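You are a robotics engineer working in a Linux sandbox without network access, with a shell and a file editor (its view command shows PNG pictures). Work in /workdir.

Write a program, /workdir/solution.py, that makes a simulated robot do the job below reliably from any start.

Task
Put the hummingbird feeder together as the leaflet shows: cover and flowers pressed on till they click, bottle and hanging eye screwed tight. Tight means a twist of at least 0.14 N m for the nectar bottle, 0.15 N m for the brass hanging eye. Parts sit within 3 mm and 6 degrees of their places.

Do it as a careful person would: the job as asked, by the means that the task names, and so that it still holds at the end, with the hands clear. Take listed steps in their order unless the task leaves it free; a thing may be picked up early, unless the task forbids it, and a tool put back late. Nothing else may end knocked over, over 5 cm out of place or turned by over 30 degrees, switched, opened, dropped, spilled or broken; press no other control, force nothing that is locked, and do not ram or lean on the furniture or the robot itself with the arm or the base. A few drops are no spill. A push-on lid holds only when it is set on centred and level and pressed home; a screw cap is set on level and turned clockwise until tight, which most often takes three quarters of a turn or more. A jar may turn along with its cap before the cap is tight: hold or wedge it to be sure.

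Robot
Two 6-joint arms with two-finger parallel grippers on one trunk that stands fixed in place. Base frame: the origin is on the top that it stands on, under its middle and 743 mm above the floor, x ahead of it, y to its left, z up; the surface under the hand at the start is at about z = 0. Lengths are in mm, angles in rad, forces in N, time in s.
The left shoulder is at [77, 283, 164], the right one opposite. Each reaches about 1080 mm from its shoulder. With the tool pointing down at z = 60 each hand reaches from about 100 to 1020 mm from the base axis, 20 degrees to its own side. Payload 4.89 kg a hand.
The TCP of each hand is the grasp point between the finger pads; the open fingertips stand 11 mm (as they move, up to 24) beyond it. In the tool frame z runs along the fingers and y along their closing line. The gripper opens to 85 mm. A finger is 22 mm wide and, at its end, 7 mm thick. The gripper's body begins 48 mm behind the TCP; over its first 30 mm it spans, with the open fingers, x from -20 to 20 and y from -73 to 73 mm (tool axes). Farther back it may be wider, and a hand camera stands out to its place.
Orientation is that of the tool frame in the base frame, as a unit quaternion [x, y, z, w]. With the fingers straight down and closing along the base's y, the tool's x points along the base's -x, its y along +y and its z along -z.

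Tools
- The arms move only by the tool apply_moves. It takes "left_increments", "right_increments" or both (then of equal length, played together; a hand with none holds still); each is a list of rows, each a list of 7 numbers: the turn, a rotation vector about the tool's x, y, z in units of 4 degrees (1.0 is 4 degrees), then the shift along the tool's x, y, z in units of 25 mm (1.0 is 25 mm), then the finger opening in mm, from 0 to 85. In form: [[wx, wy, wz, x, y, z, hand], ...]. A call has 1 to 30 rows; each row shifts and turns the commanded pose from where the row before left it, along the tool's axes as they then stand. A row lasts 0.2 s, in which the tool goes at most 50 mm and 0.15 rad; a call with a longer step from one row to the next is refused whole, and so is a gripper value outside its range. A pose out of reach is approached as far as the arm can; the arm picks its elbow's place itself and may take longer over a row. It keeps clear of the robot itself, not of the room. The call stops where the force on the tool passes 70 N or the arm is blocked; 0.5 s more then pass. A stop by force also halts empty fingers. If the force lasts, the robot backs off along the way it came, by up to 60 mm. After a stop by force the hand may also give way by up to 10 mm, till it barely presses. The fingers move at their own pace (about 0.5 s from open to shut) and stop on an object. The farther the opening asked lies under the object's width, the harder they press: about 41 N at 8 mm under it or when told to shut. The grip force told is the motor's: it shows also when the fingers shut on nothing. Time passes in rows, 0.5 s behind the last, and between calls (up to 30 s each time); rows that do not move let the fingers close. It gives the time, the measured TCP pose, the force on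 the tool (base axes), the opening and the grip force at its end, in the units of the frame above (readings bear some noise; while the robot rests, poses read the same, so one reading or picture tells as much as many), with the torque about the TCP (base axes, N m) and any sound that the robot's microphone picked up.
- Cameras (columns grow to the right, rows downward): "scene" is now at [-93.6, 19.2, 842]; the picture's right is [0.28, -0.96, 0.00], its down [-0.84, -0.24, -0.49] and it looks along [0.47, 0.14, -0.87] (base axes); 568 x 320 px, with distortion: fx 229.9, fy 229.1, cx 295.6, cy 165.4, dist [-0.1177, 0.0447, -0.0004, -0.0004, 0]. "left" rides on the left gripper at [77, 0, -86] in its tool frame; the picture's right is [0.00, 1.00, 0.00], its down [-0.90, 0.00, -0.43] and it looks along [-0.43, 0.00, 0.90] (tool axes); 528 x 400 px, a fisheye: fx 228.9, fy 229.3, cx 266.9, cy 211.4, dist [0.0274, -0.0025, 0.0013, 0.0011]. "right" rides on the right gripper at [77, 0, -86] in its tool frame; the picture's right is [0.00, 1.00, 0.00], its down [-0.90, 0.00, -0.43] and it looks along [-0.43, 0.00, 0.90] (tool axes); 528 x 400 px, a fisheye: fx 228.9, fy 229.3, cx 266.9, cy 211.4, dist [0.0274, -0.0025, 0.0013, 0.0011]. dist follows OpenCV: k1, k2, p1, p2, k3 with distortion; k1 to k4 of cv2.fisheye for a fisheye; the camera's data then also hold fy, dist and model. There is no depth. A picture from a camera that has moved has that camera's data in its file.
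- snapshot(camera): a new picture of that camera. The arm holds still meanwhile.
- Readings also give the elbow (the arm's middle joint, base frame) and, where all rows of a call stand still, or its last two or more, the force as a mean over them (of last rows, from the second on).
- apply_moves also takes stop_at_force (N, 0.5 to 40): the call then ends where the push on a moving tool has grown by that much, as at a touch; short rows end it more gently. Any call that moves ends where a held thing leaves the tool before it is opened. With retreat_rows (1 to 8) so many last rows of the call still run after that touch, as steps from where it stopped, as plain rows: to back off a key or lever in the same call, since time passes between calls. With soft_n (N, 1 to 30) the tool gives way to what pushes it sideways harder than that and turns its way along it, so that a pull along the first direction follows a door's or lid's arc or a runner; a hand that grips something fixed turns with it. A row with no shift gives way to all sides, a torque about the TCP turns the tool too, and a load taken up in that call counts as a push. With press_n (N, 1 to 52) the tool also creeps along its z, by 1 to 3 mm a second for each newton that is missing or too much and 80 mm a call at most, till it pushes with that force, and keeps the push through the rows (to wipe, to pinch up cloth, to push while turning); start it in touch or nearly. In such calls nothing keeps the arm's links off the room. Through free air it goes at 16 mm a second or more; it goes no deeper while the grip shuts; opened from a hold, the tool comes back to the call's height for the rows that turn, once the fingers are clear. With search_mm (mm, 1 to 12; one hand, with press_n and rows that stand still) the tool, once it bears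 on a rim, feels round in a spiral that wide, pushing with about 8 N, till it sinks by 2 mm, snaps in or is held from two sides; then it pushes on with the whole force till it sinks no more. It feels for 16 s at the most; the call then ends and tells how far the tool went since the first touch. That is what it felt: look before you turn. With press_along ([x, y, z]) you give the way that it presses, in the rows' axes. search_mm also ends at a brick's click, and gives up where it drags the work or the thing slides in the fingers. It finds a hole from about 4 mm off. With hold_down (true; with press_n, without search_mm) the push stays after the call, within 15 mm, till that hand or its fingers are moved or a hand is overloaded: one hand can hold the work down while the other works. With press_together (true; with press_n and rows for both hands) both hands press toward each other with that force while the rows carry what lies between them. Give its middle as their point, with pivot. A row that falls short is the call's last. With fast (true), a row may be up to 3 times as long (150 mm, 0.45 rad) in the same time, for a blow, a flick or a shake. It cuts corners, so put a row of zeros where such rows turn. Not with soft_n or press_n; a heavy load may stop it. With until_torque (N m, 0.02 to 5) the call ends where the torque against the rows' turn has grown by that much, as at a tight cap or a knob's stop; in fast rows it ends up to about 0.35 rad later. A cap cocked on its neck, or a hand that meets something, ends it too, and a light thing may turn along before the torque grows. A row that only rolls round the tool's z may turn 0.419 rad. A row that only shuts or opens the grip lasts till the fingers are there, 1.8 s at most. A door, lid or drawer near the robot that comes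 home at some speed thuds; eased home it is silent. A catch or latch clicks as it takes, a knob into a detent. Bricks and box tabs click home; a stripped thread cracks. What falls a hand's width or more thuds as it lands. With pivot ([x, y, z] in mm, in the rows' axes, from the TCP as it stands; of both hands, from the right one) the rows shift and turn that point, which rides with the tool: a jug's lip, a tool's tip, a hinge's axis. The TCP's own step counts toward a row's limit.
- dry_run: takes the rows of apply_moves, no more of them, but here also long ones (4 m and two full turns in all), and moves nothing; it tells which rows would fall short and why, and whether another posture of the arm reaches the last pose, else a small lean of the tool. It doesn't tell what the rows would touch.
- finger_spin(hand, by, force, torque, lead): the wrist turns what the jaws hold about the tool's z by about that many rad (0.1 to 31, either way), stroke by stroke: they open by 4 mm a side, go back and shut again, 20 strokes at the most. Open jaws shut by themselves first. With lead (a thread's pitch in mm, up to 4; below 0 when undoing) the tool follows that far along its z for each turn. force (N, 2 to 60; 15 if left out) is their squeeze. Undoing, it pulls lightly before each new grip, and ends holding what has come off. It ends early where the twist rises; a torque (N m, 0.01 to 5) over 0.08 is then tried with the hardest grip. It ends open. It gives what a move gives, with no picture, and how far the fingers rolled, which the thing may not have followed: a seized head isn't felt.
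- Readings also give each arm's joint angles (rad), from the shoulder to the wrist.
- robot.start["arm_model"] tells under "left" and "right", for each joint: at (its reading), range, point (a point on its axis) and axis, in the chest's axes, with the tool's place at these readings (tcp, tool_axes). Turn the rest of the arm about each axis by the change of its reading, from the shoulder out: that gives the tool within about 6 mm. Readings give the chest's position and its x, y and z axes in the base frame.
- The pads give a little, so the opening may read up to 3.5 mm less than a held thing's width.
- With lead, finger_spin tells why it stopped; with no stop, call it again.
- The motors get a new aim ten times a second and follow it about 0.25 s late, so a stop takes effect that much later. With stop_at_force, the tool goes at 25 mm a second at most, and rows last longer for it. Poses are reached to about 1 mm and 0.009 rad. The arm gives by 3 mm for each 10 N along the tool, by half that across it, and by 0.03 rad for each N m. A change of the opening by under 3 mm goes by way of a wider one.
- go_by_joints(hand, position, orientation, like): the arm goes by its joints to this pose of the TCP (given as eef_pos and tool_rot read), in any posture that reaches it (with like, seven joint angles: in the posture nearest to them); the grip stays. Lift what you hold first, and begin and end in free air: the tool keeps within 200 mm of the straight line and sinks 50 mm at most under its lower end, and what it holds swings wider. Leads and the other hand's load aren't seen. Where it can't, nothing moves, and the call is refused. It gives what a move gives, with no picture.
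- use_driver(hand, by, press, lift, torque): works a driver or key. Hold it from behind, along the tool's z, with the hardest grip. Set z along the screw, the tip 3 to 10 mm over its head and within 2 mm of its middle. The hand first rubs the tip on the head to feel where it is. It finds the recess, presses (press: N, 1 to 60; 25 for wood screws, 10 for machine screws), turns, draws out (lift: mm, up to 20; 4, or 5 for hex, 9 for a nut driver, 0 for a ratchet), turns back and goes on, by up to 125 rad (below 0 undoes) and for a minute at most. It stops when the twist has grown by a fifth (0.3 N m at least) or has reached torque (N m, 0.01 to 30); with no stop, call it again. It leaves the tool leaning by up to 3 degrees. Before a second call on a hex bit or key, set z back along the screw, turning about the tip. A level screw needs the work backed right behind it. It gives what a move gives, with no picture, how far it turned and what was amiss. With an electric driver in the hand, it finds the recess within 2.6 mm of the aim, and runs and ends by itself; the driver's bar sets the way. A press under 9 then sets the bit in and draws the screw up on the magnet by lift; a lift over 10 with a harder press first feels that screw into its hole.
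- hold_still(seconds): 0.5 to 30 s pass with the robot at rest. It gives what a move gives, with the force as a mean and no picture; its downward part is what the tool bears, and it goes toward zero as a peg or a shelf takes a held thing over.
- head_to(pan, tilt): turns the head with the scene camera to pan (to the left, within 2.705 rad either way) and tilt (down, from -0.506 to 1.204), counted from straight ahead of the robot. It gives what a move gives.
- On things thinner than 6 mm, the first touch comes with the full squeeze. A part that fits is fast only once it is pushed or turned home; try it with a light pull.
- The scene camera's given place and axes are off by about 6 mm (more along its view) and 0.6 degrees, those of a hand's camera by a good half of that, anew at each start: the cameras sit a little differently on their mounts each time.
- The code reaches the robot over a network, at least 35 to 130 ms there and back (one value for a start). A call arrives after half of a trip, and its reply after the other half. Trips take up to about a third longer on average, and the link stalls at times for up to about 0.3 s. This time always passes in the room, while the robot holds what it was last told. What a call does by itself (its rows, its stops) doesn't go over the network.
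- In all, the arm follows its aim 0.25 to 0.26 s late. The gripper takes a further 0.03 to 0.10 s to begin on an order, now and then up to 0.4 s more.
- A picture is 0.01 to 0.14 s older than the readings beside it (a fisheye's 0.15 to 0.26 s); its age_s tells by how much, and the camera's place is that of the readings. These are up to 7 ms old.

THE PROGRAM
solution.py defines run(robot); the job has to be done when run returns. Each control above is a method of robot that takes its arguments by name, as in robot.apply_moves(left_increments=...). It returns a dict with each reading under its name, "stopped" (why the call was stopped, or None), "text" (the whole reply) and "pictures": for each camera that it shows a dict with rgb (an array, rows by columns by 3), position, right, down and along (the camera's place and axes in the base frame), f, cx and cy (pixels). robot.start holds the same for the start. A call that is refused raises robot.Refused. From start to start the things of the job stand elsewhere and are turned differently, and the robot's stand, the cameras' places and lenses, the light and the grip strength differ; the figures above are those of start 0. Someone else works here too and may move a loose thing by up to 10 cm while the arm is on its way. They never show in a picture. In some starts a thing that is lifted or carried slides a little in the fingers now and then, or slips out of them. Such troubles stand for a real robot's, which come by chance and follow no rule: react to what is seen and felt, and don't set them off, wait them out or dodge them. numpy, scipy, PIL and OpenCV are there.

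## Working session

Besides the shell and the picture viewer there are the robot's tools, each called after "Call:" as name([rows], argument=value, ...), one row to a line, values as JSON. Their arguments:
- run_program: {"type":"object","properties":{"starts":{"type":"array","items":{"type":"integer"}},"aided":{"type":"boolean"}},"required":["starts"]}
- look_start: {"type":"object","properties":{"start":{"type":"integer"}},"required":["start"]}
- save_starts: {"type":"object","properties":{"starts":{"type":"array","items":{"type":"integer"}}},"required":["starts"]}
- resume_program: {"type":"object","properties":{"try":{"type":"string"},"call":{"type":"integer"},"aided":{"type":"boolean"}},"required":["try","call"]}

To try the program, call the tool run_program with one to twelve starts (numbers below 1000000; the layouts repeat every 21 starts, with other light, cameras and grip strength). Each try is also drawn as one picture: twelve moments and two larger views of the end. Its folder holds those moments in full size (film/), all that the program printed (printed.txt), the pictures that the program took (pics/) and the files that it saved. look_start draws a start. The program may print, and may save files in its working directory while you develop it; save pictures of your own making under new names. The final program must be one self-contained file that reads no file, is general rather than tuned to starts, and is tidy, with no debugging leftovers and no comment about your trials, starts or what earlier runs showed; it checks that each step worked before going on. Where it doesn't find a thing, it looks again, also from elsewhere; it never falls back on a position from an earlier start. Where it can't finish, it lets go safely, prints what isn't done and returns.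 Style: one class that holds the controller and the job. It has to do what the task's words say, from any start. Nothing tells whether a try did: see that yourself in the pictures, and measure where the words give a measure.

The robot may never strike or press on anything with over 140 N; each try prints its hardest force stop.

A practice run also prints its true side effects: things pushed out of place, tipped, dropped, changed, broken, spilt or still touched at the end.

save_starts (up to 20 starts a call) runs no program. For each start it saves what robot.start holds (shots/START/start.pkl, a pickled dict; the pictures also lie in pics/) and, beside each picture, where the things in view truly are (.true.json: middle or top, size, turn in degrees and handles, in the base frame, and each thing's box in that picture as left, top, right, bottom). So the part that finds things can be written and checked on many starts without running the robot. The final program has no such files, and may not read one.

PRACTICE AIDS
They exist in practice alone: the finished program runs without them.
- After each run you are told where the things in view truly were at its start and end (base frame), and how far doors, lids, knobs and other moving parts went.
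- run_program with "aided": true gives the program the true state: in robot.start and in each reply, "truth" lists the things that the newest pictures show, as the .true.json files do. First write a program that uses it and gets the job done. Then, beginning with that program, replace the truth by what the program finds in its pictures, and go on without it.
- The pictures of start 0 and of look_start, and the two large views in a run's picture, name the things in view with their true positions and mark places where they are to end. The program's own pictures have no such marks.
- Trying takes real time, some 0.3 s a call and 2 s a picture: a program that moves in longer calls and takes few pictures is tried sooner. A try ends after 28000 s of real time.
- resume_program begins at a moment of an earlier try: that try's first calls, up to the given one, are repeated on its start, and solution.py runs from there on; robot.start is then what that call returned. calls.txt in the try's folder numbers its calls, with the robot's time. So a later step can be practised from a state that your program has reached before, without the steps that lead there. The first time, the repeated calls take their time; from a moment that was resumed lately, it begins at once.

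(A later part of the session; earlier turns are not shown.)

```bash
cd /workdir; grep -v -E " (feeder|rec|held) " runs/029_start35/log.txt | cut -c1-170
```

```text
32s r51 c19 p8 SURVEY [] blo(397,262) dis(252,121) cov(157,-79) roo(-106,-120) lea(-187,189 y57) cup(98,-241) bot(466,81) flo(320,357) flo(182,245) flo(333,1) flo(494,331
70s r82 c27 p12 CAL right (1.4 0.8 2.5) (-2.4 0.8 2.1) err(0.3 -0.4 0.0) t0 dyaw-0
114s r125 c52 p16 GRIP cover right w39.7 lean11 roll0.2 (0.4 0.0 17.7)
135s r148 c58 p17 FEEL cover (253.2 121.6 23.0)
140s r152 c60 p17   low f4.0 (253.6 121.8 25.2)  (-0.8 0.6 0.1)
142s r155 c61 p17 HEARD ['snap']
142s r155 c61 p17   low f4.0 (253.5 121.6 23.2) stop (0.3 -0.3 -2.4)
147s r160 c65 p18 INSPECT cover True 0.2 err(0.6 -0.2 -0.4) t0 dyaw0 [('dish', 44.0), ('cover', -46.0)]
169s r180 c77 p20 GRIP flower right w27.6 lean11 roll1.0 (0.6 0.0 21.1)
176s r188 c81 p21 FEEL flower (286.5 153.4 25.0)
182s r193 c84 p21   low f4.0 (285.6 153.8 27.0)  (-1.2 -2.4 -0.4)
184s r194 c85 p21 HEARD ['snap']
184s r194 c85 p21   low f4.0 (285.8 153.2 25.4) stop (0.7 0.7 -1.8)
189s r199 c89 p22 INSPECT flower True 1.0 err(0.9 0.3 0.2) t0 [('dish', 44.0), ('cover', -46.0)]
205s r215 c98 p24 GRIP flower right w27.8 lean0 roll0.1 (0.6 0.0 19.4)
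212s r223 c102 p25 FEEL flower (220.2 88.9 25.0)
219s r229 c105 p25   low f4.0 (220.5 88.8 28.4)  (-1.1 0.5 0.7)
221s r231 c106 p25 HEARD ['snap']
221s r231 c106 p25   low f4.0 (219.9 88.6 26.6) stop (-1.1 -0.4 -0.4)
226s r236 c110 p26 INSPECT flower True 0.5 err(0.6 -0.2 -0.2) t0 [('dish', 44.0), ('cover', -45.0)]
244s r253 c120 p28 GRIP flower right w27.5 lean0 roll-0.0 (-0.0 0.0 18.6)
251s r264 c124 p29 FEEL flower (221.2 154.4 25.0)
257s r269 c127 p29   low f4.0 (221.4 154.1 34.1) stop (0.0 0.1 -0.2)
260s r272 c129 p29   low f4.0 (221.7 154.2 32.8) stop (0.9 -0.9 -0.6)
265s r276 c133 p29   low f4.0 (220.2 155.3 34.9) stop (0.3 0.1 1.5)
269s r280 c136 p29   low f4.0 (220.2 153.2 27.8)  (0.6 1.6 -0.6)
272s r283 c137 p29 HEARD ['snap']
272s r283 c137 p29   low f4.0 (220.5 153.6 26.1) stop (-1.2 -0.2 -0.2)
278s r289 c141 p30 INSPECT flower True -0.0 err(0.7 0.5 -0.8) t0 [('dish', 44.0), ('cover', -45.0)]
297s r308 c152 p32 GRIP flower right w27.2 lean0 roll-0.1 (0.1 0.0 18.8)
305s r317 c156 p33 FEEL flower (285.2 88.7 25.0)
311s r323 c159 p33   low f4.0 (283.8 90.3 33.7) stop (0.7 -0.5 0.9)
316s r328 c162 p33   low f4.0 (285.7 88.3 28.0)  (-0.2 1.6 -0.2)
318s r330 c163 p33 HEARD ['snap']
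318s r330 c163 p33   low f4.0 (286.5 88.3 24.9) stop (-0.9 -0.4 -0.4)
324s r336 c167 p34 INSPECT flower True 0.4 err(0.5 0.6 -0.3) t0 [('dish', 45.0), ('cover', -45.0)]
348s r358 c178 p36 GRIP cup right w47.9 lean23 roll0.4 (0.1 0.0 14.8)
364s r375 c185 p37   low f2.5 (362.9 -69.9 -2.4) stop (0.1 0.4 0.7)
367s r378 c187 p37 PUT cup (362.9 -69.9 -2.4) tilt0
393s r402 c199 p39 GRIP eye right w6.0 lean34 roll-0.2 (0.4 0.0 17.5)
409s r421 c208 p40   low f2.5 (197.2 -91.7 -3.0) stop (0.8 -0.6 0.0)
412s r423 c210 p40 PUT eye (197.2 -91.7 -3.0) tilt0
428s r440 c221 p42 GRIP bottle right w5.4 lean0 roll0.1 (-0.3 0.0 8.3)
439s r454 c225 p43 FEEL bottle (254.1 120.7 34.0)
447s r464 c229 p43   low f2.5 (254.6 119.8 40.4) stop (-0.1 0.7 -2.0)
454s r475 c230 p43   tw 5.42 roll-1.29 T0.01 (255.9 119.3 38.2) (-0.7 0.0 -0.4) 
457s r479 c231 p43   tw 1.46 roll-2.75 T0.01 (254.6 118.7 37.7) (0.7 -2.0 4.0) 
468s r489 c238 p43   wb w23.2 roll2.76 (254.6 119.9 37.5) (1.7 -0.2 0.2) T-0.04
474s r501 c239 p43   tw 5.51 roll-1.27 T0.01 (255.9 121.4 35.7) (0.5 2.7 4.8) 
477s r507 c240 p43   tw 1.48 roll-2.76 T0.01 (253.5 119.3 34.7) (0.3 -1.0 6.0) 
486s r514 c244 p43   wb w23.9 roll2.75 (255.5 119.7 34.0) (0.9 -0.4 0.1) T0.00
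490s r520 c245 p43   tw 5.50 roll1.09 T-0.07 (254.2 121.8 33.3) (1.1 0.4 0.4) stop
491s r522 c246 p43   tw 0.08 roll1.02 T0.18 (254.3 121.9 33.2) (-0.9 1.6 6.7) 
492s r523 c247 p43   tw 0.08 roll0.94 T0.18 (255.0 121.1 33.3) (-1.3 1.5 5.3) 
493s r525 c248 p43   tw 0.08 roll0.87 T0.21 (254.9 119.2 33.3) (1.4 2.6 6.3) 
494s r526 c249 p43   tw 0.08 roll0.78 T0.22 (254.4 118.6 33.3) (1.4 0.6 4.5) 
499s r533 c253 p44 INSPECT bottle True 0.0 err(0.8 0.1 0.0) t0 [('dish', 23.0), ('cover', -67.0)]
521s r550 c264 p46 GRIP roof right w25.8 lean0 roll0.4 (0.4 0.0 18.3)
538s r568 c269 p47 FEEL roof (254.3 122.2 156.0)
546s r576 c273 p47   low f2.5 (254.1 122.0 198.5)  (-0.2 1.1 -0.6)
550s r579 c274 p47   low f3.0 (253.9 122.3 162.9)  (0.3 0.0 -1.0)
554s r583 c275 p47   low f4.0 (253.7 122.2 156.5) stop (-0.9 -0.6 0.3)
559s r588 c279 p48 INSPECT roof True 0.2 err(0.6 0.0 -0.6) t0 [('dish', 23.0), ('cover', -67.0)]
577s r606 c290 p50 GRIP cup right w48.1 lean0 roll-0.0 (-0.1 0.0 11.0)
586s r618 c294 p51 FEEL cup (254.4 122.6 191.5)
593s r629 c298 p51   low f2.5 (254.7 122.7 217.2)  (1.0 0.5 -0.5)
596s r633 c299 p51   low f3.0 (255.0 123.0 196.9)  (0.0 -1.6 0.5)
599s r639 c300 p51   low f4.0 (254.7 122.9 191.1) stop (-0.9 -0.8 -0.2)
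604s r644 c304 p52 INSPECT cup True -0.1 err(0.5 -0.2 0.4) t0 [('dish', 23.0), ('cover', -67.0)]
622s r661 c315 p54 GRIP eye right w6.0 lean0 roll-0.3 (-0.3 0.0 12.8)
633s r676 c319 p55 FEEL eye (254.7 122.4 219.5)
639s r684 c323 p55   low f2.5 (258.0 123.5 225.6) stop (-0.2 0.6 0.5)
643s r691 c326 p55   low f2.5 (254.2 122.0 222.7) stop (-1.3 0.0 -1.0)
650s r706 c327 p55   tw 5.31 roll-1.43 T0.02 (253.8 123.1 221.7) (-1.0 -1.0 2.5) 
653s r712 c328 p55   tw 1.32 roll-2.74 T0.03 (254.3 122.4 221.5) (0.1 0.0 3.2) 
659s r718 c332 p55   wb w5.9 roll0.40 (254.1 122.2 220.8) (1.5 -1.7 -0.1) T0.03
664s r731 c333 p55   tw 3.15 roll-2.76 T0.03 (254.2 123.0 220.2) (1.0 -0.9 3.0) 
674s r742 c340 p55   wb w6.2 roll0.38 (254.2 123.2 219.8) (0.8 -0.7 -0.3) T0.01
680s r758 c341 p55   tw 3.13 roll-2.76 T0.02 (253.6 122.3 219.2) (-0.2 -2.1 3.1) 
690s r767 c348 p55   wb w6.0 roll0.38 (254.2 123.5 218.6) (0.5 0.0 0.1) T0.01
696s r780 c349 p55   tw 3.13 roll-2.75 T0.02 (253.1 121.3 218.2) (0.4 -1.9 2.3) 
705s r790 c356 p55   wb w5.5 roll0.39 (253.9 122.4 218.8) (-1.0 0.7 1.7) T0.05
711s r805 c357 p55   tw 3.14 roll-2.75 T0.01 (254.2 122.3 218.6) (-2.0 -2.6 4.6) 
721s r818 c364 p55   wb w6.0 roll0.39 (254.2 122.1 219.7) (-0.6 0.0 -0.1) T0.02
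726s r832 c365 p55   tw 3.14 roll-2.75 T0.01 (254.0 122.1 219.0) (-0.7 -1.1 2.7) 
733s r839 c369 p55   wb w5.9 roll0.38 (253.6 121.8 218.9) (1.2 0.0 0.3) T-0.01
739s r854 c370 p55   tw 3.13 roll-2.75 T0.00 (253.4 123.2 218.2) (-0.7 -0.8 3.7) 
745s r861 c374 p55   wb w5.9 roll0.40 (253.2 122.4 219.4) (-2.4 0.9 0.2) T0.00
748s r868 c375 p55   tw 3.15 roll-0.74 T-0.05 (255.8 121.8 219.3) (0.0 1.5 0.0) stop
750s r870 c376 p55   tw 0.08 roll-0.82 T0.06 (255.0 122.0 219.1) (1.5 0.0 3.5) 
750s r872 c377 p55   tw 0.08 roll-0.90 T0.11 (253.5 122.7 219.3) (1.5 -0.2 5.1) 
752s r874 c378 p55   tw 0.08 roll-0.98 T0.08 (253.8 122.8 219.3) (-0.2 -0.7 4.6) 
752s r877 c379 p55   tw 0.08 roll-1.06 T0.16 (253.9 122.9 219.2) (-1.4 0.0 4.2) 
754s r879 c380 p55   tw 0.08 roll-1.14 T0.21 (254.3 122.5 219.2) (1.5 1.0 4.3) 
754s r881 c381 p55   tw 0.08 roll-1.21 T0.18 (254.1 122.6 219.2) (1.7 0.3 4.8) 
755s r883 c382 p55   tw 0.08 roll-1.29 T0.19 (254.0 121.8 219.3) (0.4 0.2 4.5) 
756s r885 c383 p55   tw 0.08 roll-1.37 T0.24 (253.7 122.5 219.2) (-0.1 -0.2 5.9) 
756s r886 c383 p55 X tight [('dish', 8.0, 15.0, 0), ('cover', -82.0, 37.0, 0), ('bottle', -66.0, 130.0, 0), ('eye', 159.0, 242.0, 0)]
765s r894 c388 p55   wb w6.1 roll1.77 (254.1 122.6 219.7) (-1.3 -1.3 0.4) T0.06
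771s r906 c394 p55 X 3.0 {} 0.17(0.7,3.2) 0.24(1.3,3.5) 0.29(0.2,3.2) 0.15(0.7,3.2) 0.22(0.7,3.5) 0.19(1.0,-0.2)
771s r907 c394 p55 X tw [('dish', -11.0, 15.0, 0), ('cover', -102.0, 37.0, 0), ('bottle', -87.0, 130.0, 0), ('eye', 131.0, 242.0, 0)]
775s r917 c398 p55 HEARD ['pop']
777s r922 c400 p55 X 5.0 {} 0.25(1.8,7.0) 0.29(1.0,4.8) 0.25(0.6,6.8) 0.12(1.8,4.1) 0.18(0.5,4.2) 0.15(0.4,4.3)
777s r923 c400 p55 X tw [('dish', -25.0, 15.0, 0), ('cover', -126.0, 37.0, 0), ('bottle', -111.0, 130.0, 0), ('eye', 104.0, 242.0, 0)]
783s r936 c406 p55 X 5.0 {'soft_n': 1.0} 0.22(0.4,3.6) 0.10(1.8,3.1) 0.11(0.5,4.7) 0.18(1.4,3.9) 0.17(0.4,4.9) 0.19(0.7,3.8)
783s r937 c406 p55 X tw [('dish', -25.0, 15.0, 0), ('cover', -153.0, 37.0, 0), ('bottle', -137.0, 130.0, 0), ('eye', 76.0, 242.0, 0)]
785s r941 c407 p55 X rest (0.1 -0.3 4.2)
789s r949 c409 p55 X lifted (0.1 0.0 -4.0)
789s r950 c409 p55 X up [('dish', -25.0, 15.0, 0), ('cover', -153.0, 38.0, 0), ('bottle', -137.0, 132.0, 0), ('eye', 76.0, 243.0, 0)]
792s r956 c410 p55   low f4.0 (253.5 121.9 219.6) stop (1.7 -1.8 -0.7)
792s r957 c410 p55 X popped [('dish', -25.0, 15.0, 0), ('cover', -153.0, 37.0, 0), ('bottle', -137.0, 130.0, 0), ('eye', 76.0, 242.0, 0)]
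796s r963 c412 p55 X lifted 2 (0.3 -0.2 -2.9)
796s r965 c412 p55 X up [('dish', -25.0, 15.0, 0), ('cover', -153.0, 38.0, 0), ('bottle', -138.0, 131.0, 0), ('eye', 76.0, 243.0, 0)]
798s r968 c413 p55   low f4.0 (253.2 121.9 219.8) stop (0.0 -0.2 -0.6)
798s r969 c413 p55 X down [('dish', -25.0, 15.0, 0), ('cover', -153.0, 37.0, 0), ('bottle', -138.0, 130.0, 0), ('eye', 76.0, 242.0, 0)]
802s r975 c415 p55 X lifted 4 (-0.0 -0.2 -4.0)
802s r976 c415 p55 X up [('dish', -25.0, 15.0, 0), ('cover', -153.0, 40.0, 0), ('bottle', -138.0, 133.0, 0), ('eye', 76.0, 245.0, 0)]
804s r981 c416 p55   low f4.0 (253.9 122.2 219.4) stop (0.8 -1.1 -0.5)
804s r982 c416 p55 X down [('dish', -25.0, 15.0, 0), ('cover', -153.0, 37.0, 0), ('bottle', -138.0, 130.0, 0), ('eye', 76.0, 242.0, 0)]
809s r989 c418 p55 X lifted 8 (0.0 -0.2 -3.9)
809s r991 c418 p55 X up [('dish', -25.0, 15.0, 0), ('cover', -153.0, 44.0, 0), ('bottle', -138.0, 138.0, 0), ('eye', 76.0, 249.0, 0)]
813s r998 c419 p55   low f4.0 (253.1 121.7 220.6) stop (1.1 -0.3 -1.0)
813s r999 c419 p55 X down [('dish', -25.0, 15.0, 0), ('cover', -153.0, 38.0, 0), ('bottle', -138.0, 131.0, 0), ('eye', 76.0, 243.0, 0)]
817s r1005 c421 p55   low f6.0 (253.5 121.8 219.4) stop (0.9 -0.6 -1.9)
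820s r1011 c423 p55   low f10.0 (253.2 121.8 219.3) stop (-0.1 -0.5 -2.6)
825s r1021 c425 p55   low f16.0 (253.1 121.9 219.6) stop (0.5 -0.5 -2.0)
831s r1027 c429 p56 INSPECT eye True -0.5 err(1.0 -0.3 -0.6) t0 dyaw1 [('dish', -25.0), ('cover', -153.0)]
Trying again: the hanging eye is not home yet
843s r1037 c436 p57 GRIP eye right w5.8 lean0 roll0.4 (0.2 0.0 12.8)
844s r1040 c437 p57   tw 3.11 roll0.23 T-0.04 (253.8 122.1 219.1) (-0.1 0.6 -0.4) stop
847s r1045 c439 p57   low f6.0 (253.9 122.1 219.1) stop (-0.4 -0.3 0.0)
851s r1052 c441 p57   low f10.0 (253.7 122.1 219.2) stop (0.3 1.1 1.0)
856s r1061 c443 p57   low f16.0 (254.1 122.5 219.1) stop (-0.4 0.7 0.2)
857s r1063 c444 p57   tw 0.08 roll0.16 T0.16 (255.6 121.8 219.0) (-0.1 0.1 5.7) 
859s r1067 c446 p57   low f6.0 (255.5 121.7 219.0) stop (0.4 0.7 1.1)
863s r1073 c448 p57   low f10.0 (255.5 121.7 219.0) stop (0.2 0.0 0.1)
868s r1082 c450 p57   low f16.0 (255.5 121.9 219.1)  (-3.1 -1.8 14.8)
869s r1084 c451 p57   tw 0.08 roll0.08 T0.19 (254.7 122.2 219.0) (0.7 -0.4 4.9) 
872s r1089 c453 p57   low f6.0 (255.0 122.6 219.0) stop (-1.1 -1.2 1.2)
876s r1096 c455 p57   low f10.0 (255.4 121.7 219.1) stop (0.6 -0.6 -0.4)
881s r1105 c457 p57   low f16.0 (255.1 122.0 219.0) stop (-0.1 0.4 0.3)
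882s r1107 c458 p57   tw 0.08 roll0.01 T0.21 (254.2 121.5 219.0) (0.3 -0.9 4.5) 
884s r1112 c460 p57   low f6.0 (254.2 121.5 219.0) stop (0.2 0.4 0.7)
888s r1119 c462 p57   low f10.0 (254.2 121.8 219.0) stop (1.2 -0.3 0.7)
893s r1128 c464 p57   low f16.0 (254.7 122.0 218.8) stop (1.0 0.6 0.6)
894s r1130 c465 p57   tw 0.08 roll-0.08 T0.09 (254.4 121.5 218.8) (0.9 0.3 4.4) 
896s r1134 c467 p57   low f6.0 (254.5 121.6 218.8) stop (-0.3 -1.1 0.9)
900s r1141 c469 p57   low f10.0 (254.5 121.6 218.8) stop (0.3 -0.8 0.9)
905s r1150 c471 p57   low f16.0 (254.4 122.0 218.8) stop (-0.4 0.2 1.2)
906s r1152 c472 p57   tw 0.08 roll-0.15 T0.15 (255.0 121.5 218.8) (0.7 0.2 5.5) 
909s r1158 c474 p57   low f6.0 (254.7 121.3 219.0) stop (-0.3 0.2 0.1)
914s r1166 c476 p57   low f10.0 (253.9 121.6 219.0) stop (0.0 -0.3 0.2)
919s r1176 c478 p57   low f16.0 (254.1 121.8 219.0) stop (0.3 -0.5 1.0)
920s r1178 c479 p57   tw 0.08 roll-0.24 T0.12 (254.2 121.9 219.0) (-1.6 0.4 3.9) 
923s r1185 c481 p57   low f6.0 (254.0 121.9 219.0) stop (0.6 0.9 0.6)
928s r1195 c483 p57   low f10.0 (254.5 121.5 219.1) stop (-0.9 0.2 1.0)
933s r1204 c485 p57   low f16.0 (254.6 121.2 219.1) stop (-0.5 0.0 0.8)
934s r1206 c486 p57   tw 0.08 roll-0.32 T0.21 (254.8 121.6 219.0) (0.3 -1.1 7.4) 
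936s r1211 c488 p57   low f6.0 (254.5 121.5 219.0) stop (0.0 -0.4 0.1)
940s r1218 c490 p57   low f10.0 (254.3 122.1 219.0) stop (-0.3 -0.2 0.6)
945s r1229 c492 p57   low f16.0 (254.5 122.1 218.9) stop (-0.6 -0.1 0.6)
948s r1235 c494 p57   low f6.0 (254.5 122.0 218.9) stop (-0.3 1.2 0.4)
952s r1243 c496 p57   low f10.0 (254.6 121.8 218.9) stop (-1.3 0.2 -0.8)
956s r1252 c498 p57   low f16.0 (254.7 121.7 218.9) stop (0.5 0.1 0.0)
962s r1260 c502 p58 INSPECT eye True -0.4 err(0.9 -0.3 -0.6) t0 dyaw0 [('dish', -26.0), ('cover', 170.0)]
The hanging eye looks home, but a snap joint was not heard to take.
```

```bash
cd /workdir && ls && cat build.sh && wc -l src/* && cat src/g4_job.py
```

```text
build.sh
col.py
dev.py
drytest.py
e1.py
e10.py
e11.py
e12.py
e13.py
e14.py
e15.py
e2.py
e3.py
e4.py
e5.py
e6.py
e7.py
e8.py
e9.py
ed.py
fake.py
lib.py
meas.py
mont.py
pics
pr.sh
rect.py
runs
shots
show.py
solution.py
src
start0
t1.py
t10.py
t11.py
t12.py
t13.py
t14.py
t15.py
t16.py
t17.py
t18.py
t19.py
t2.py
t20.py
t21.py
t22.py
t23.py
t24.py
t25.py
t3.py
t4.py
t5.py
t6.py
t7.py
t8.py
t9.py
tab.py
v
x1.py
x2.py
x3.py
x4.py
#!/bin/bash
# build.sh [tail.py]: solution.py from src (+ a development tail)
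cd /workdir; cat src/*.py > solution.py; for t in "$@"; do cat $t >> solution.py; done
   79 src/a_head.py
  151 src/b_parts.py
   82 src/c_camera.py
  166 src/d_arm.py
  197 src/e_vision.py
   85 src/f_edges.py
  185 src/g1_motion.py
  186 src/g2_seeing.py
  251 src/g3_handling.py
  249 src/g4_job.py
 1631 total

    # ------------------------------------------------------------ putting parts on

    def seats(self, kind):
        """Poses in which a part of this kind is home on the feeder as it now stands."""
        base, places, spins = self.feeder[:2][-1].pose, [np.zeros(3)], YAWS[::6] if kind == "cover" else YAWS
        if kind == "flower":
            filled = [thing.pose[:3, 3] for thing in self.feeder if thing.kind == "flower"]
            places = [hole for hole in HOLES if all(np.linalg.norm(apply(base, hole) - flower) > 25 for flower in filled)]
        elif kind in ("roof", "cup", "eye"):
            places = [apply(inverse(base) @ self.of_kind("bottle")[0].pose, 192 * UP)]
        return np.array([frame([*apply(base, place)[:2], FITS[kind][3]], turn(UP * (yaw_of(base) + spin)))
                         for place in places for spin in spins])

    def bring(self, part):
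        """Carries the held part to the feeder, measures both, and holds the part over its seat. Gives that seat."""
        hand, (rim, _, _, home) = part.hand, FITS[part.kind]
        aside = 45 + max(radius for radius, _ in SHAPES[part.kind]["profile"])
        for number in range(4):
            tools = self.seats(part.kind) @ inverse(part.in_hand)
            clear = self.feeder_top() + 22 - home
            rise = max(clear, self.feeder_top() + 0.9 * aside - tools[0, 2, 3]) + 50 * number
            lookouts = (tools + frame(rise * UP) - np.eye(4)) @ frame([-aside, 0, 0])
            room = np.minimum(self.workable(hand, tools, 0.5, part.width + 8), self.workable(hand, lookouts))
            cost = abs(self.roll(hand, tools) - (2.6 if part.kind in PITCH else self.roll(hand) / 2)) - 0.5 * np.minimum(room, 6)
            for k in [k for k in np.argsort(cost) if room[k] >= 0][:4]:
                if self.travel(hand, lookouts[k], [tools[k]]):
                    break
            else:
                raise RuntimeError(f"no way to the feeder with the {NAMES[part.kind]}")
            view = self.look(hand)
            self.fit_held(view)
            if self.fit_feeder([view]):
                seat = self.seats(part.kind)[k]
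                tool = seat @ inverse(part.in_hand)
                if gap(tool, tools[k]) < 30 and np.linalg.norm(turn_vector(tool[:3, :3] @ tools[k][:3, :3].T)) < 0.35:
                    self.move(hand, shifted(tool, clear * UP), 15.0)
                    self.carried()
                    return seat
        raise RuntimeError("the feeder is not to be seen")

    def hold_at(self, pose):
        """Brings the held part's foot over the place of this pose."""
        part = self.held
        for _ in range(3):
            error = (pose - self.carried())[:3, 3]
            if np.linalg.norm(error * [1, 1, 0.3]) < 0.45 * FITS[part.kind][2]:
                return
            self.move(part.hand, pose @ inverse(part.in_hand), 6.0, stop_at_force=4.0)

    def tap(self, part, aim, depth):
        """Lowers the held part from this pose until it touches, by this depth at most. Gives its pose then."""
        self.hold_at(aim)
        force = 4.0 if part.kind in SNAPS else 2.5
        return self.lower(shifted(self.carried(), (aim[2, 3] - depth - part.pose[2, 3]) * UP), force, 0.8)

    def feel_in(self, part, seat):
        """Taps the held part on the likeliest spots round its seat until it sinks in. Feels for the rod's tip first."""
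        rim, sink, capture, home = FITS[part.kind]
        spots = np.stack(np.meshgrid(*[np.arange(-4, 4.1, 0.25)] * 2), -1).reshape(-1, 2)
        belief = (1 + (spots ** 2).sum(1) / 2.5) ** -3
        catches = np.exp(-(np.linalg.norm(spots[:, None] - spots, axis=-1) / capture) ** 4)
        start = rim + 5
        if part.kind == "eye":
            rim = self.tap(part, shifted(seat, [4, 0, start - home]), 10)[2, 3]
            start = rim + 2.5
        for _ in range(24):
            if part.pose[2, 3] < start:
                self.lift(start - part.pose[2, 3])
            pose = self.tap(part, shifted(seat, [*spots[np.argmax(catches @ belief)], start - home]), start - rim + sink + 2.5)
            if pose[2, 3] < rim - 0.6 * sink:
                return
            belief *= 1 - 0.85 * np.exp(-(np.linalg.norm(spots - (pose - seat)[:2, 3], axis=1) / capture) ** 4)
            rim = max(rim, pose[2, 3] - 0.3)
            start = rim + 2.5
        raise RuntimeError(f"the {NAMES[part.kind]} does not go in")

    def last_sound(self):
        """The last thing heard of the snap joints during this step: "snap" as one takes, "pop" as one springs open."""
        return ([None] + [sound for sound in self.sounds if sound in ("snap", "pop")])[-1]

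    def press(self, part):
        """Pushes the held part down to its seat, harder each time until it clicks if it is to click."""
        home = FITS[part.kind][3]
        for force in (4.0, 5.5, 7.0, 9.0):
            if self.carried()[2, 3] > home + 8:
                self.lower(shifted(part.pose, (home + 5 - part.pose[2, 3]) * UP), 3.0, 2.5)
            self.lower(shifted(part.pose, (home - 6 - part.pose[2, 3]) * UP), force, 0.5)
            if part.pose[2, 3] < home + 2.5 and (self.last_sound() == "snap" or part.kind not in SNAPS):
                break
            self.lift(1.0)

    def press_back(self, part):
        """Pushes down through the held part if a snap joint under it has sprung open."""
        for force in (6.0, 10.0, 16.0):
            if self.last_sound() == "pop":
                self.lift(0.5)
                self.lower(shifted(part.pose, -8 * UP), force, 0.5)

    def twist(self, part, angle, step, press, **options):
        """Turns the held part clockwise about the thread's axis while pressing on it. Gives the torque against that."""
        pose = self.carried()
        angles = yaw_of(pose) - np.linspace(0, angle, int(angle / step) + 2)[1:31]
        poses = [frame([*part.axis, pose[2, 3]], turn(UP * each)) @ inverse(part.in_hand) for each in angles]
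        self.play(part.hand, poses, press_n=press, **options)
        self.carried()
        return self.reading[part.hand + "_ft_torque"][2]

    def wind_back(self, part):
        """Lets go of a part that is being screwed on, turns the wrist back and takes the grip that is best for turning."""
        hand, pose, (height, depth, width) = part.hand, self.carried(), TWIST_GRIPS[part.kind]
        back = np.pi if part.kind == "eye" else 2.75 - self.roll(hand)
        foot = frame([*part.axis, max(pose[2, 3], FITS[part.kind][3])], turn(UP * (yaw_of(self.tool(hand)) + np.pi + back)))
        part.grip, part.opening = height * UP, 42.0
        part.in_hand = inverse(frame((height - depth + fingertip(width)) * UP, fingers_down(0)))
        self.fingers(hand, part.opening)
        count = int(back / 0.35) + 1
        self.call("apply_moves", **{hand + "_increments": [[0, 0, -np.degrees(back) / 4 / count, 0, 0, 0, part.opening]] * count})
        self.settle(hand, foot @ inverse(part.in_hand), 0.7)
        self.shut(hand, width)
        part.width = self.width(hand)

    def screw(self, part):
        """Turns the held part, stroke by stroke until it resists and then in short steps. Tells whether it got tight."""
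        hand, torques, turned, press = part.hand, [], 0.0, SCREWING_PRESS[part.kind]
        self.square(part)
        part.axis = self.carried()[:2, 3]
        while turned < 2 * np.pi * (2 + 6 / PITCH[part.kind]) and len(torques) < 22:
            if self.roll(hand) < -2.5 or torques and part.grip[2] != TWIST_GRIPS[part.kind][0]:
                self.wind_back(part)
            before = self.roll(hand)
            if torques:
                torques.append(self.twist(part, 0.08, 0.041, press + 0.8 + 0.2 * len(torques)))
            else:
                self.twist(part, before + 2.75, 0.135, press, until_torque=0.08)
                torques = [0.0] * bool(self.reading["stopped"])
            turned += max(before - self.roll(hand), 0.08)
            self.press_back(part)
            if sum(sorted(torques)[-3:]) > 3 * TIGHT or sum(torques[-7:]) > 7 * 0.9 * TIGHT:
                return True
            if len(torques) > 3 and np.mean(torques[-3:]) < 0.06:
                torques = []
        return False

    def inspect(self, part):
        """Looks at a part that was put on and measures how high it sits. Tells whether it is on the feeder."""
        home, left_at = FITS[part.kind][3], part.pose[2, 3]
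        part.pose = frame(min(self.seats(part.kind), key=lambda seat: gap(seat, part.pose))[:3, 3], turn(UP * yaw_of(part.pose)))
        self.feeder.append(part)
        for roll in (self.roll(part.hand) / 2, 2.0, -2.0):
            views = self.view_feeder(part.hand, middle_of(part.kind, part.pose)[2], 170 + extent(part.kind)[1], 0.8, roll)
            trials = []
            for above in {0, 3, max(round(left_at - home), 0)}:
                trial = SimpleNamespace(kind=part.kind, pose=shifted(part.pose, above * UP))
                agreement = fit_edges(views, [([trial], frame(trial.pose[:3, 3]), [0.2, 0.2, 3, 0, 0, 0])], self.others(part))
                trials.append((agreement * (self.shows(trial, views[0]) > 0.2), trial.pose[2, 3]))
            if max(trials)[0] > 0.3:
                part.pose[2, 3] = max(trials)[1]
                return True
        self.feeder.remove(part)
        part.pose = frame(part.pose[:3, 3] * [1, 1, 0])
        return False

    def grip_again(self, part):
        """Takes hold of a part that is on the feeder but not yet home."""
        choice = self.best_grasp(part, [part.hand])
        if choice:
            self.fingers(part.hand, choice[2])
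        if not (choice and self.travel(part.hand, choice[1] @ frame(-HOVER * UP)) and self.fit_feeder([self.look(part.hand)])):
            raise RuntimeError(f"no way back to the {NAMES[part.kind]}")
        self.grip(part, *(self.best_grasp(part, [part.hand]) or choice))
        self.feeder.remove(part)

    def mount(self, kind):
        """Puts one part on the feeder, makes it fast, and checks by ear and by sight that it is home."""
        part, fresh, tight = self.feeder[-1], self.feeder[-1].fast, True
        if fresh:
            part, self.sounds = self.fetch(kind), []
            self.feel_in(part, self.bring(part))
        else:
            self.grip_again(part)
        if kind in PITCH:
            tight = self.screw(part)
        else:
            self.press(part)
        self.press_back(part)
        part.opening = part.width + 8 if kind == "flower" else part.opening
        self.let_go()
        if not self.inspect(part):
            raise RuntimeError(f"the {NAMES[kind]} did not stay on")
        clicked = self.last_sound() == "snap" or self.last_sound() is None and kind not in SNAPS
        part.fast = tight and (clicked or not fresh) and part.pose[2, 3] < FITS[kind][3] + 2.0
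        if not part.fast:
            raise RuntimeError(f"the {NAMES[kind]} is not home yet")
        if not clicked:
            print(f"The {NAMES[kind]} looks home, but a snap joint was not heard to take.")
        part.pose[2, 3] = FITS[kind][3]

    def recover(self):
        """Leaves the hands empty and free after a step that went wrong."""
        for _ in range(3):
            try:
                if self.held:
                    over_feeder = gap(self.carried(), self.feeder[0].pose) < 60
                    self.lift(max(self.feeder_top() + 20 - self.held.pose[2, 3], 0) * over_feeder)
                    self.put_down()
            except (RuntimeError, self.robot.Refused) as trouble:
                print(f"While setting a part down: {trouble}")
        if self.held:
            self.lower(shifted(self.held.pose, -(self.held.pose[2, 3] + 20) * UP), 3.0, 4.0)
            self.let_go()
        part, self.dropped = self.dropped, None
        if part:
            self.fingers(part.hand, part.opening)
            self.back_off(part.hand)
            if min(gap(seat, part.pose) for seat in self.seats(part.kind)) > 8 or not self.inspect(part):
                part.pose = frame(part.pose[:3, 3] * [1, 1, 0])

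    def attempt(self, step, kind, times):
        """Tries a step until it works. Tells whether it did."""
        for _ in range(times):
            try:
                step(kind)
                return True
            except (RuntimeError, self.robot.Refused) as trouble:
                print(f"Trying again: {trouble}")
                self.recover()
        return False

    def assemble(self):
        self.survey()
        for number, kind in enumerate(ORDER):
            for later in ORDER[number + 1:] if kind == "bottle" else ():
                self.attempt(self.set_out, later, 3)
            if not self.attempt(self.mount, kind, 8):
                raise RuntimeError("still to go on: " + ", ".join(NAMES[kind] for kind in ORDER[number:]))

    def run(self):
        try:
            self.assemble()
            print("The feeder is put together.")
        except (RuntimeError, self.robot.Refused) as trouble:
            print(f"Not done: {trouble}")
        for hand in HANDS:
            self.park(hand)


def run(robot):
    FeederJob(robot).run()
```

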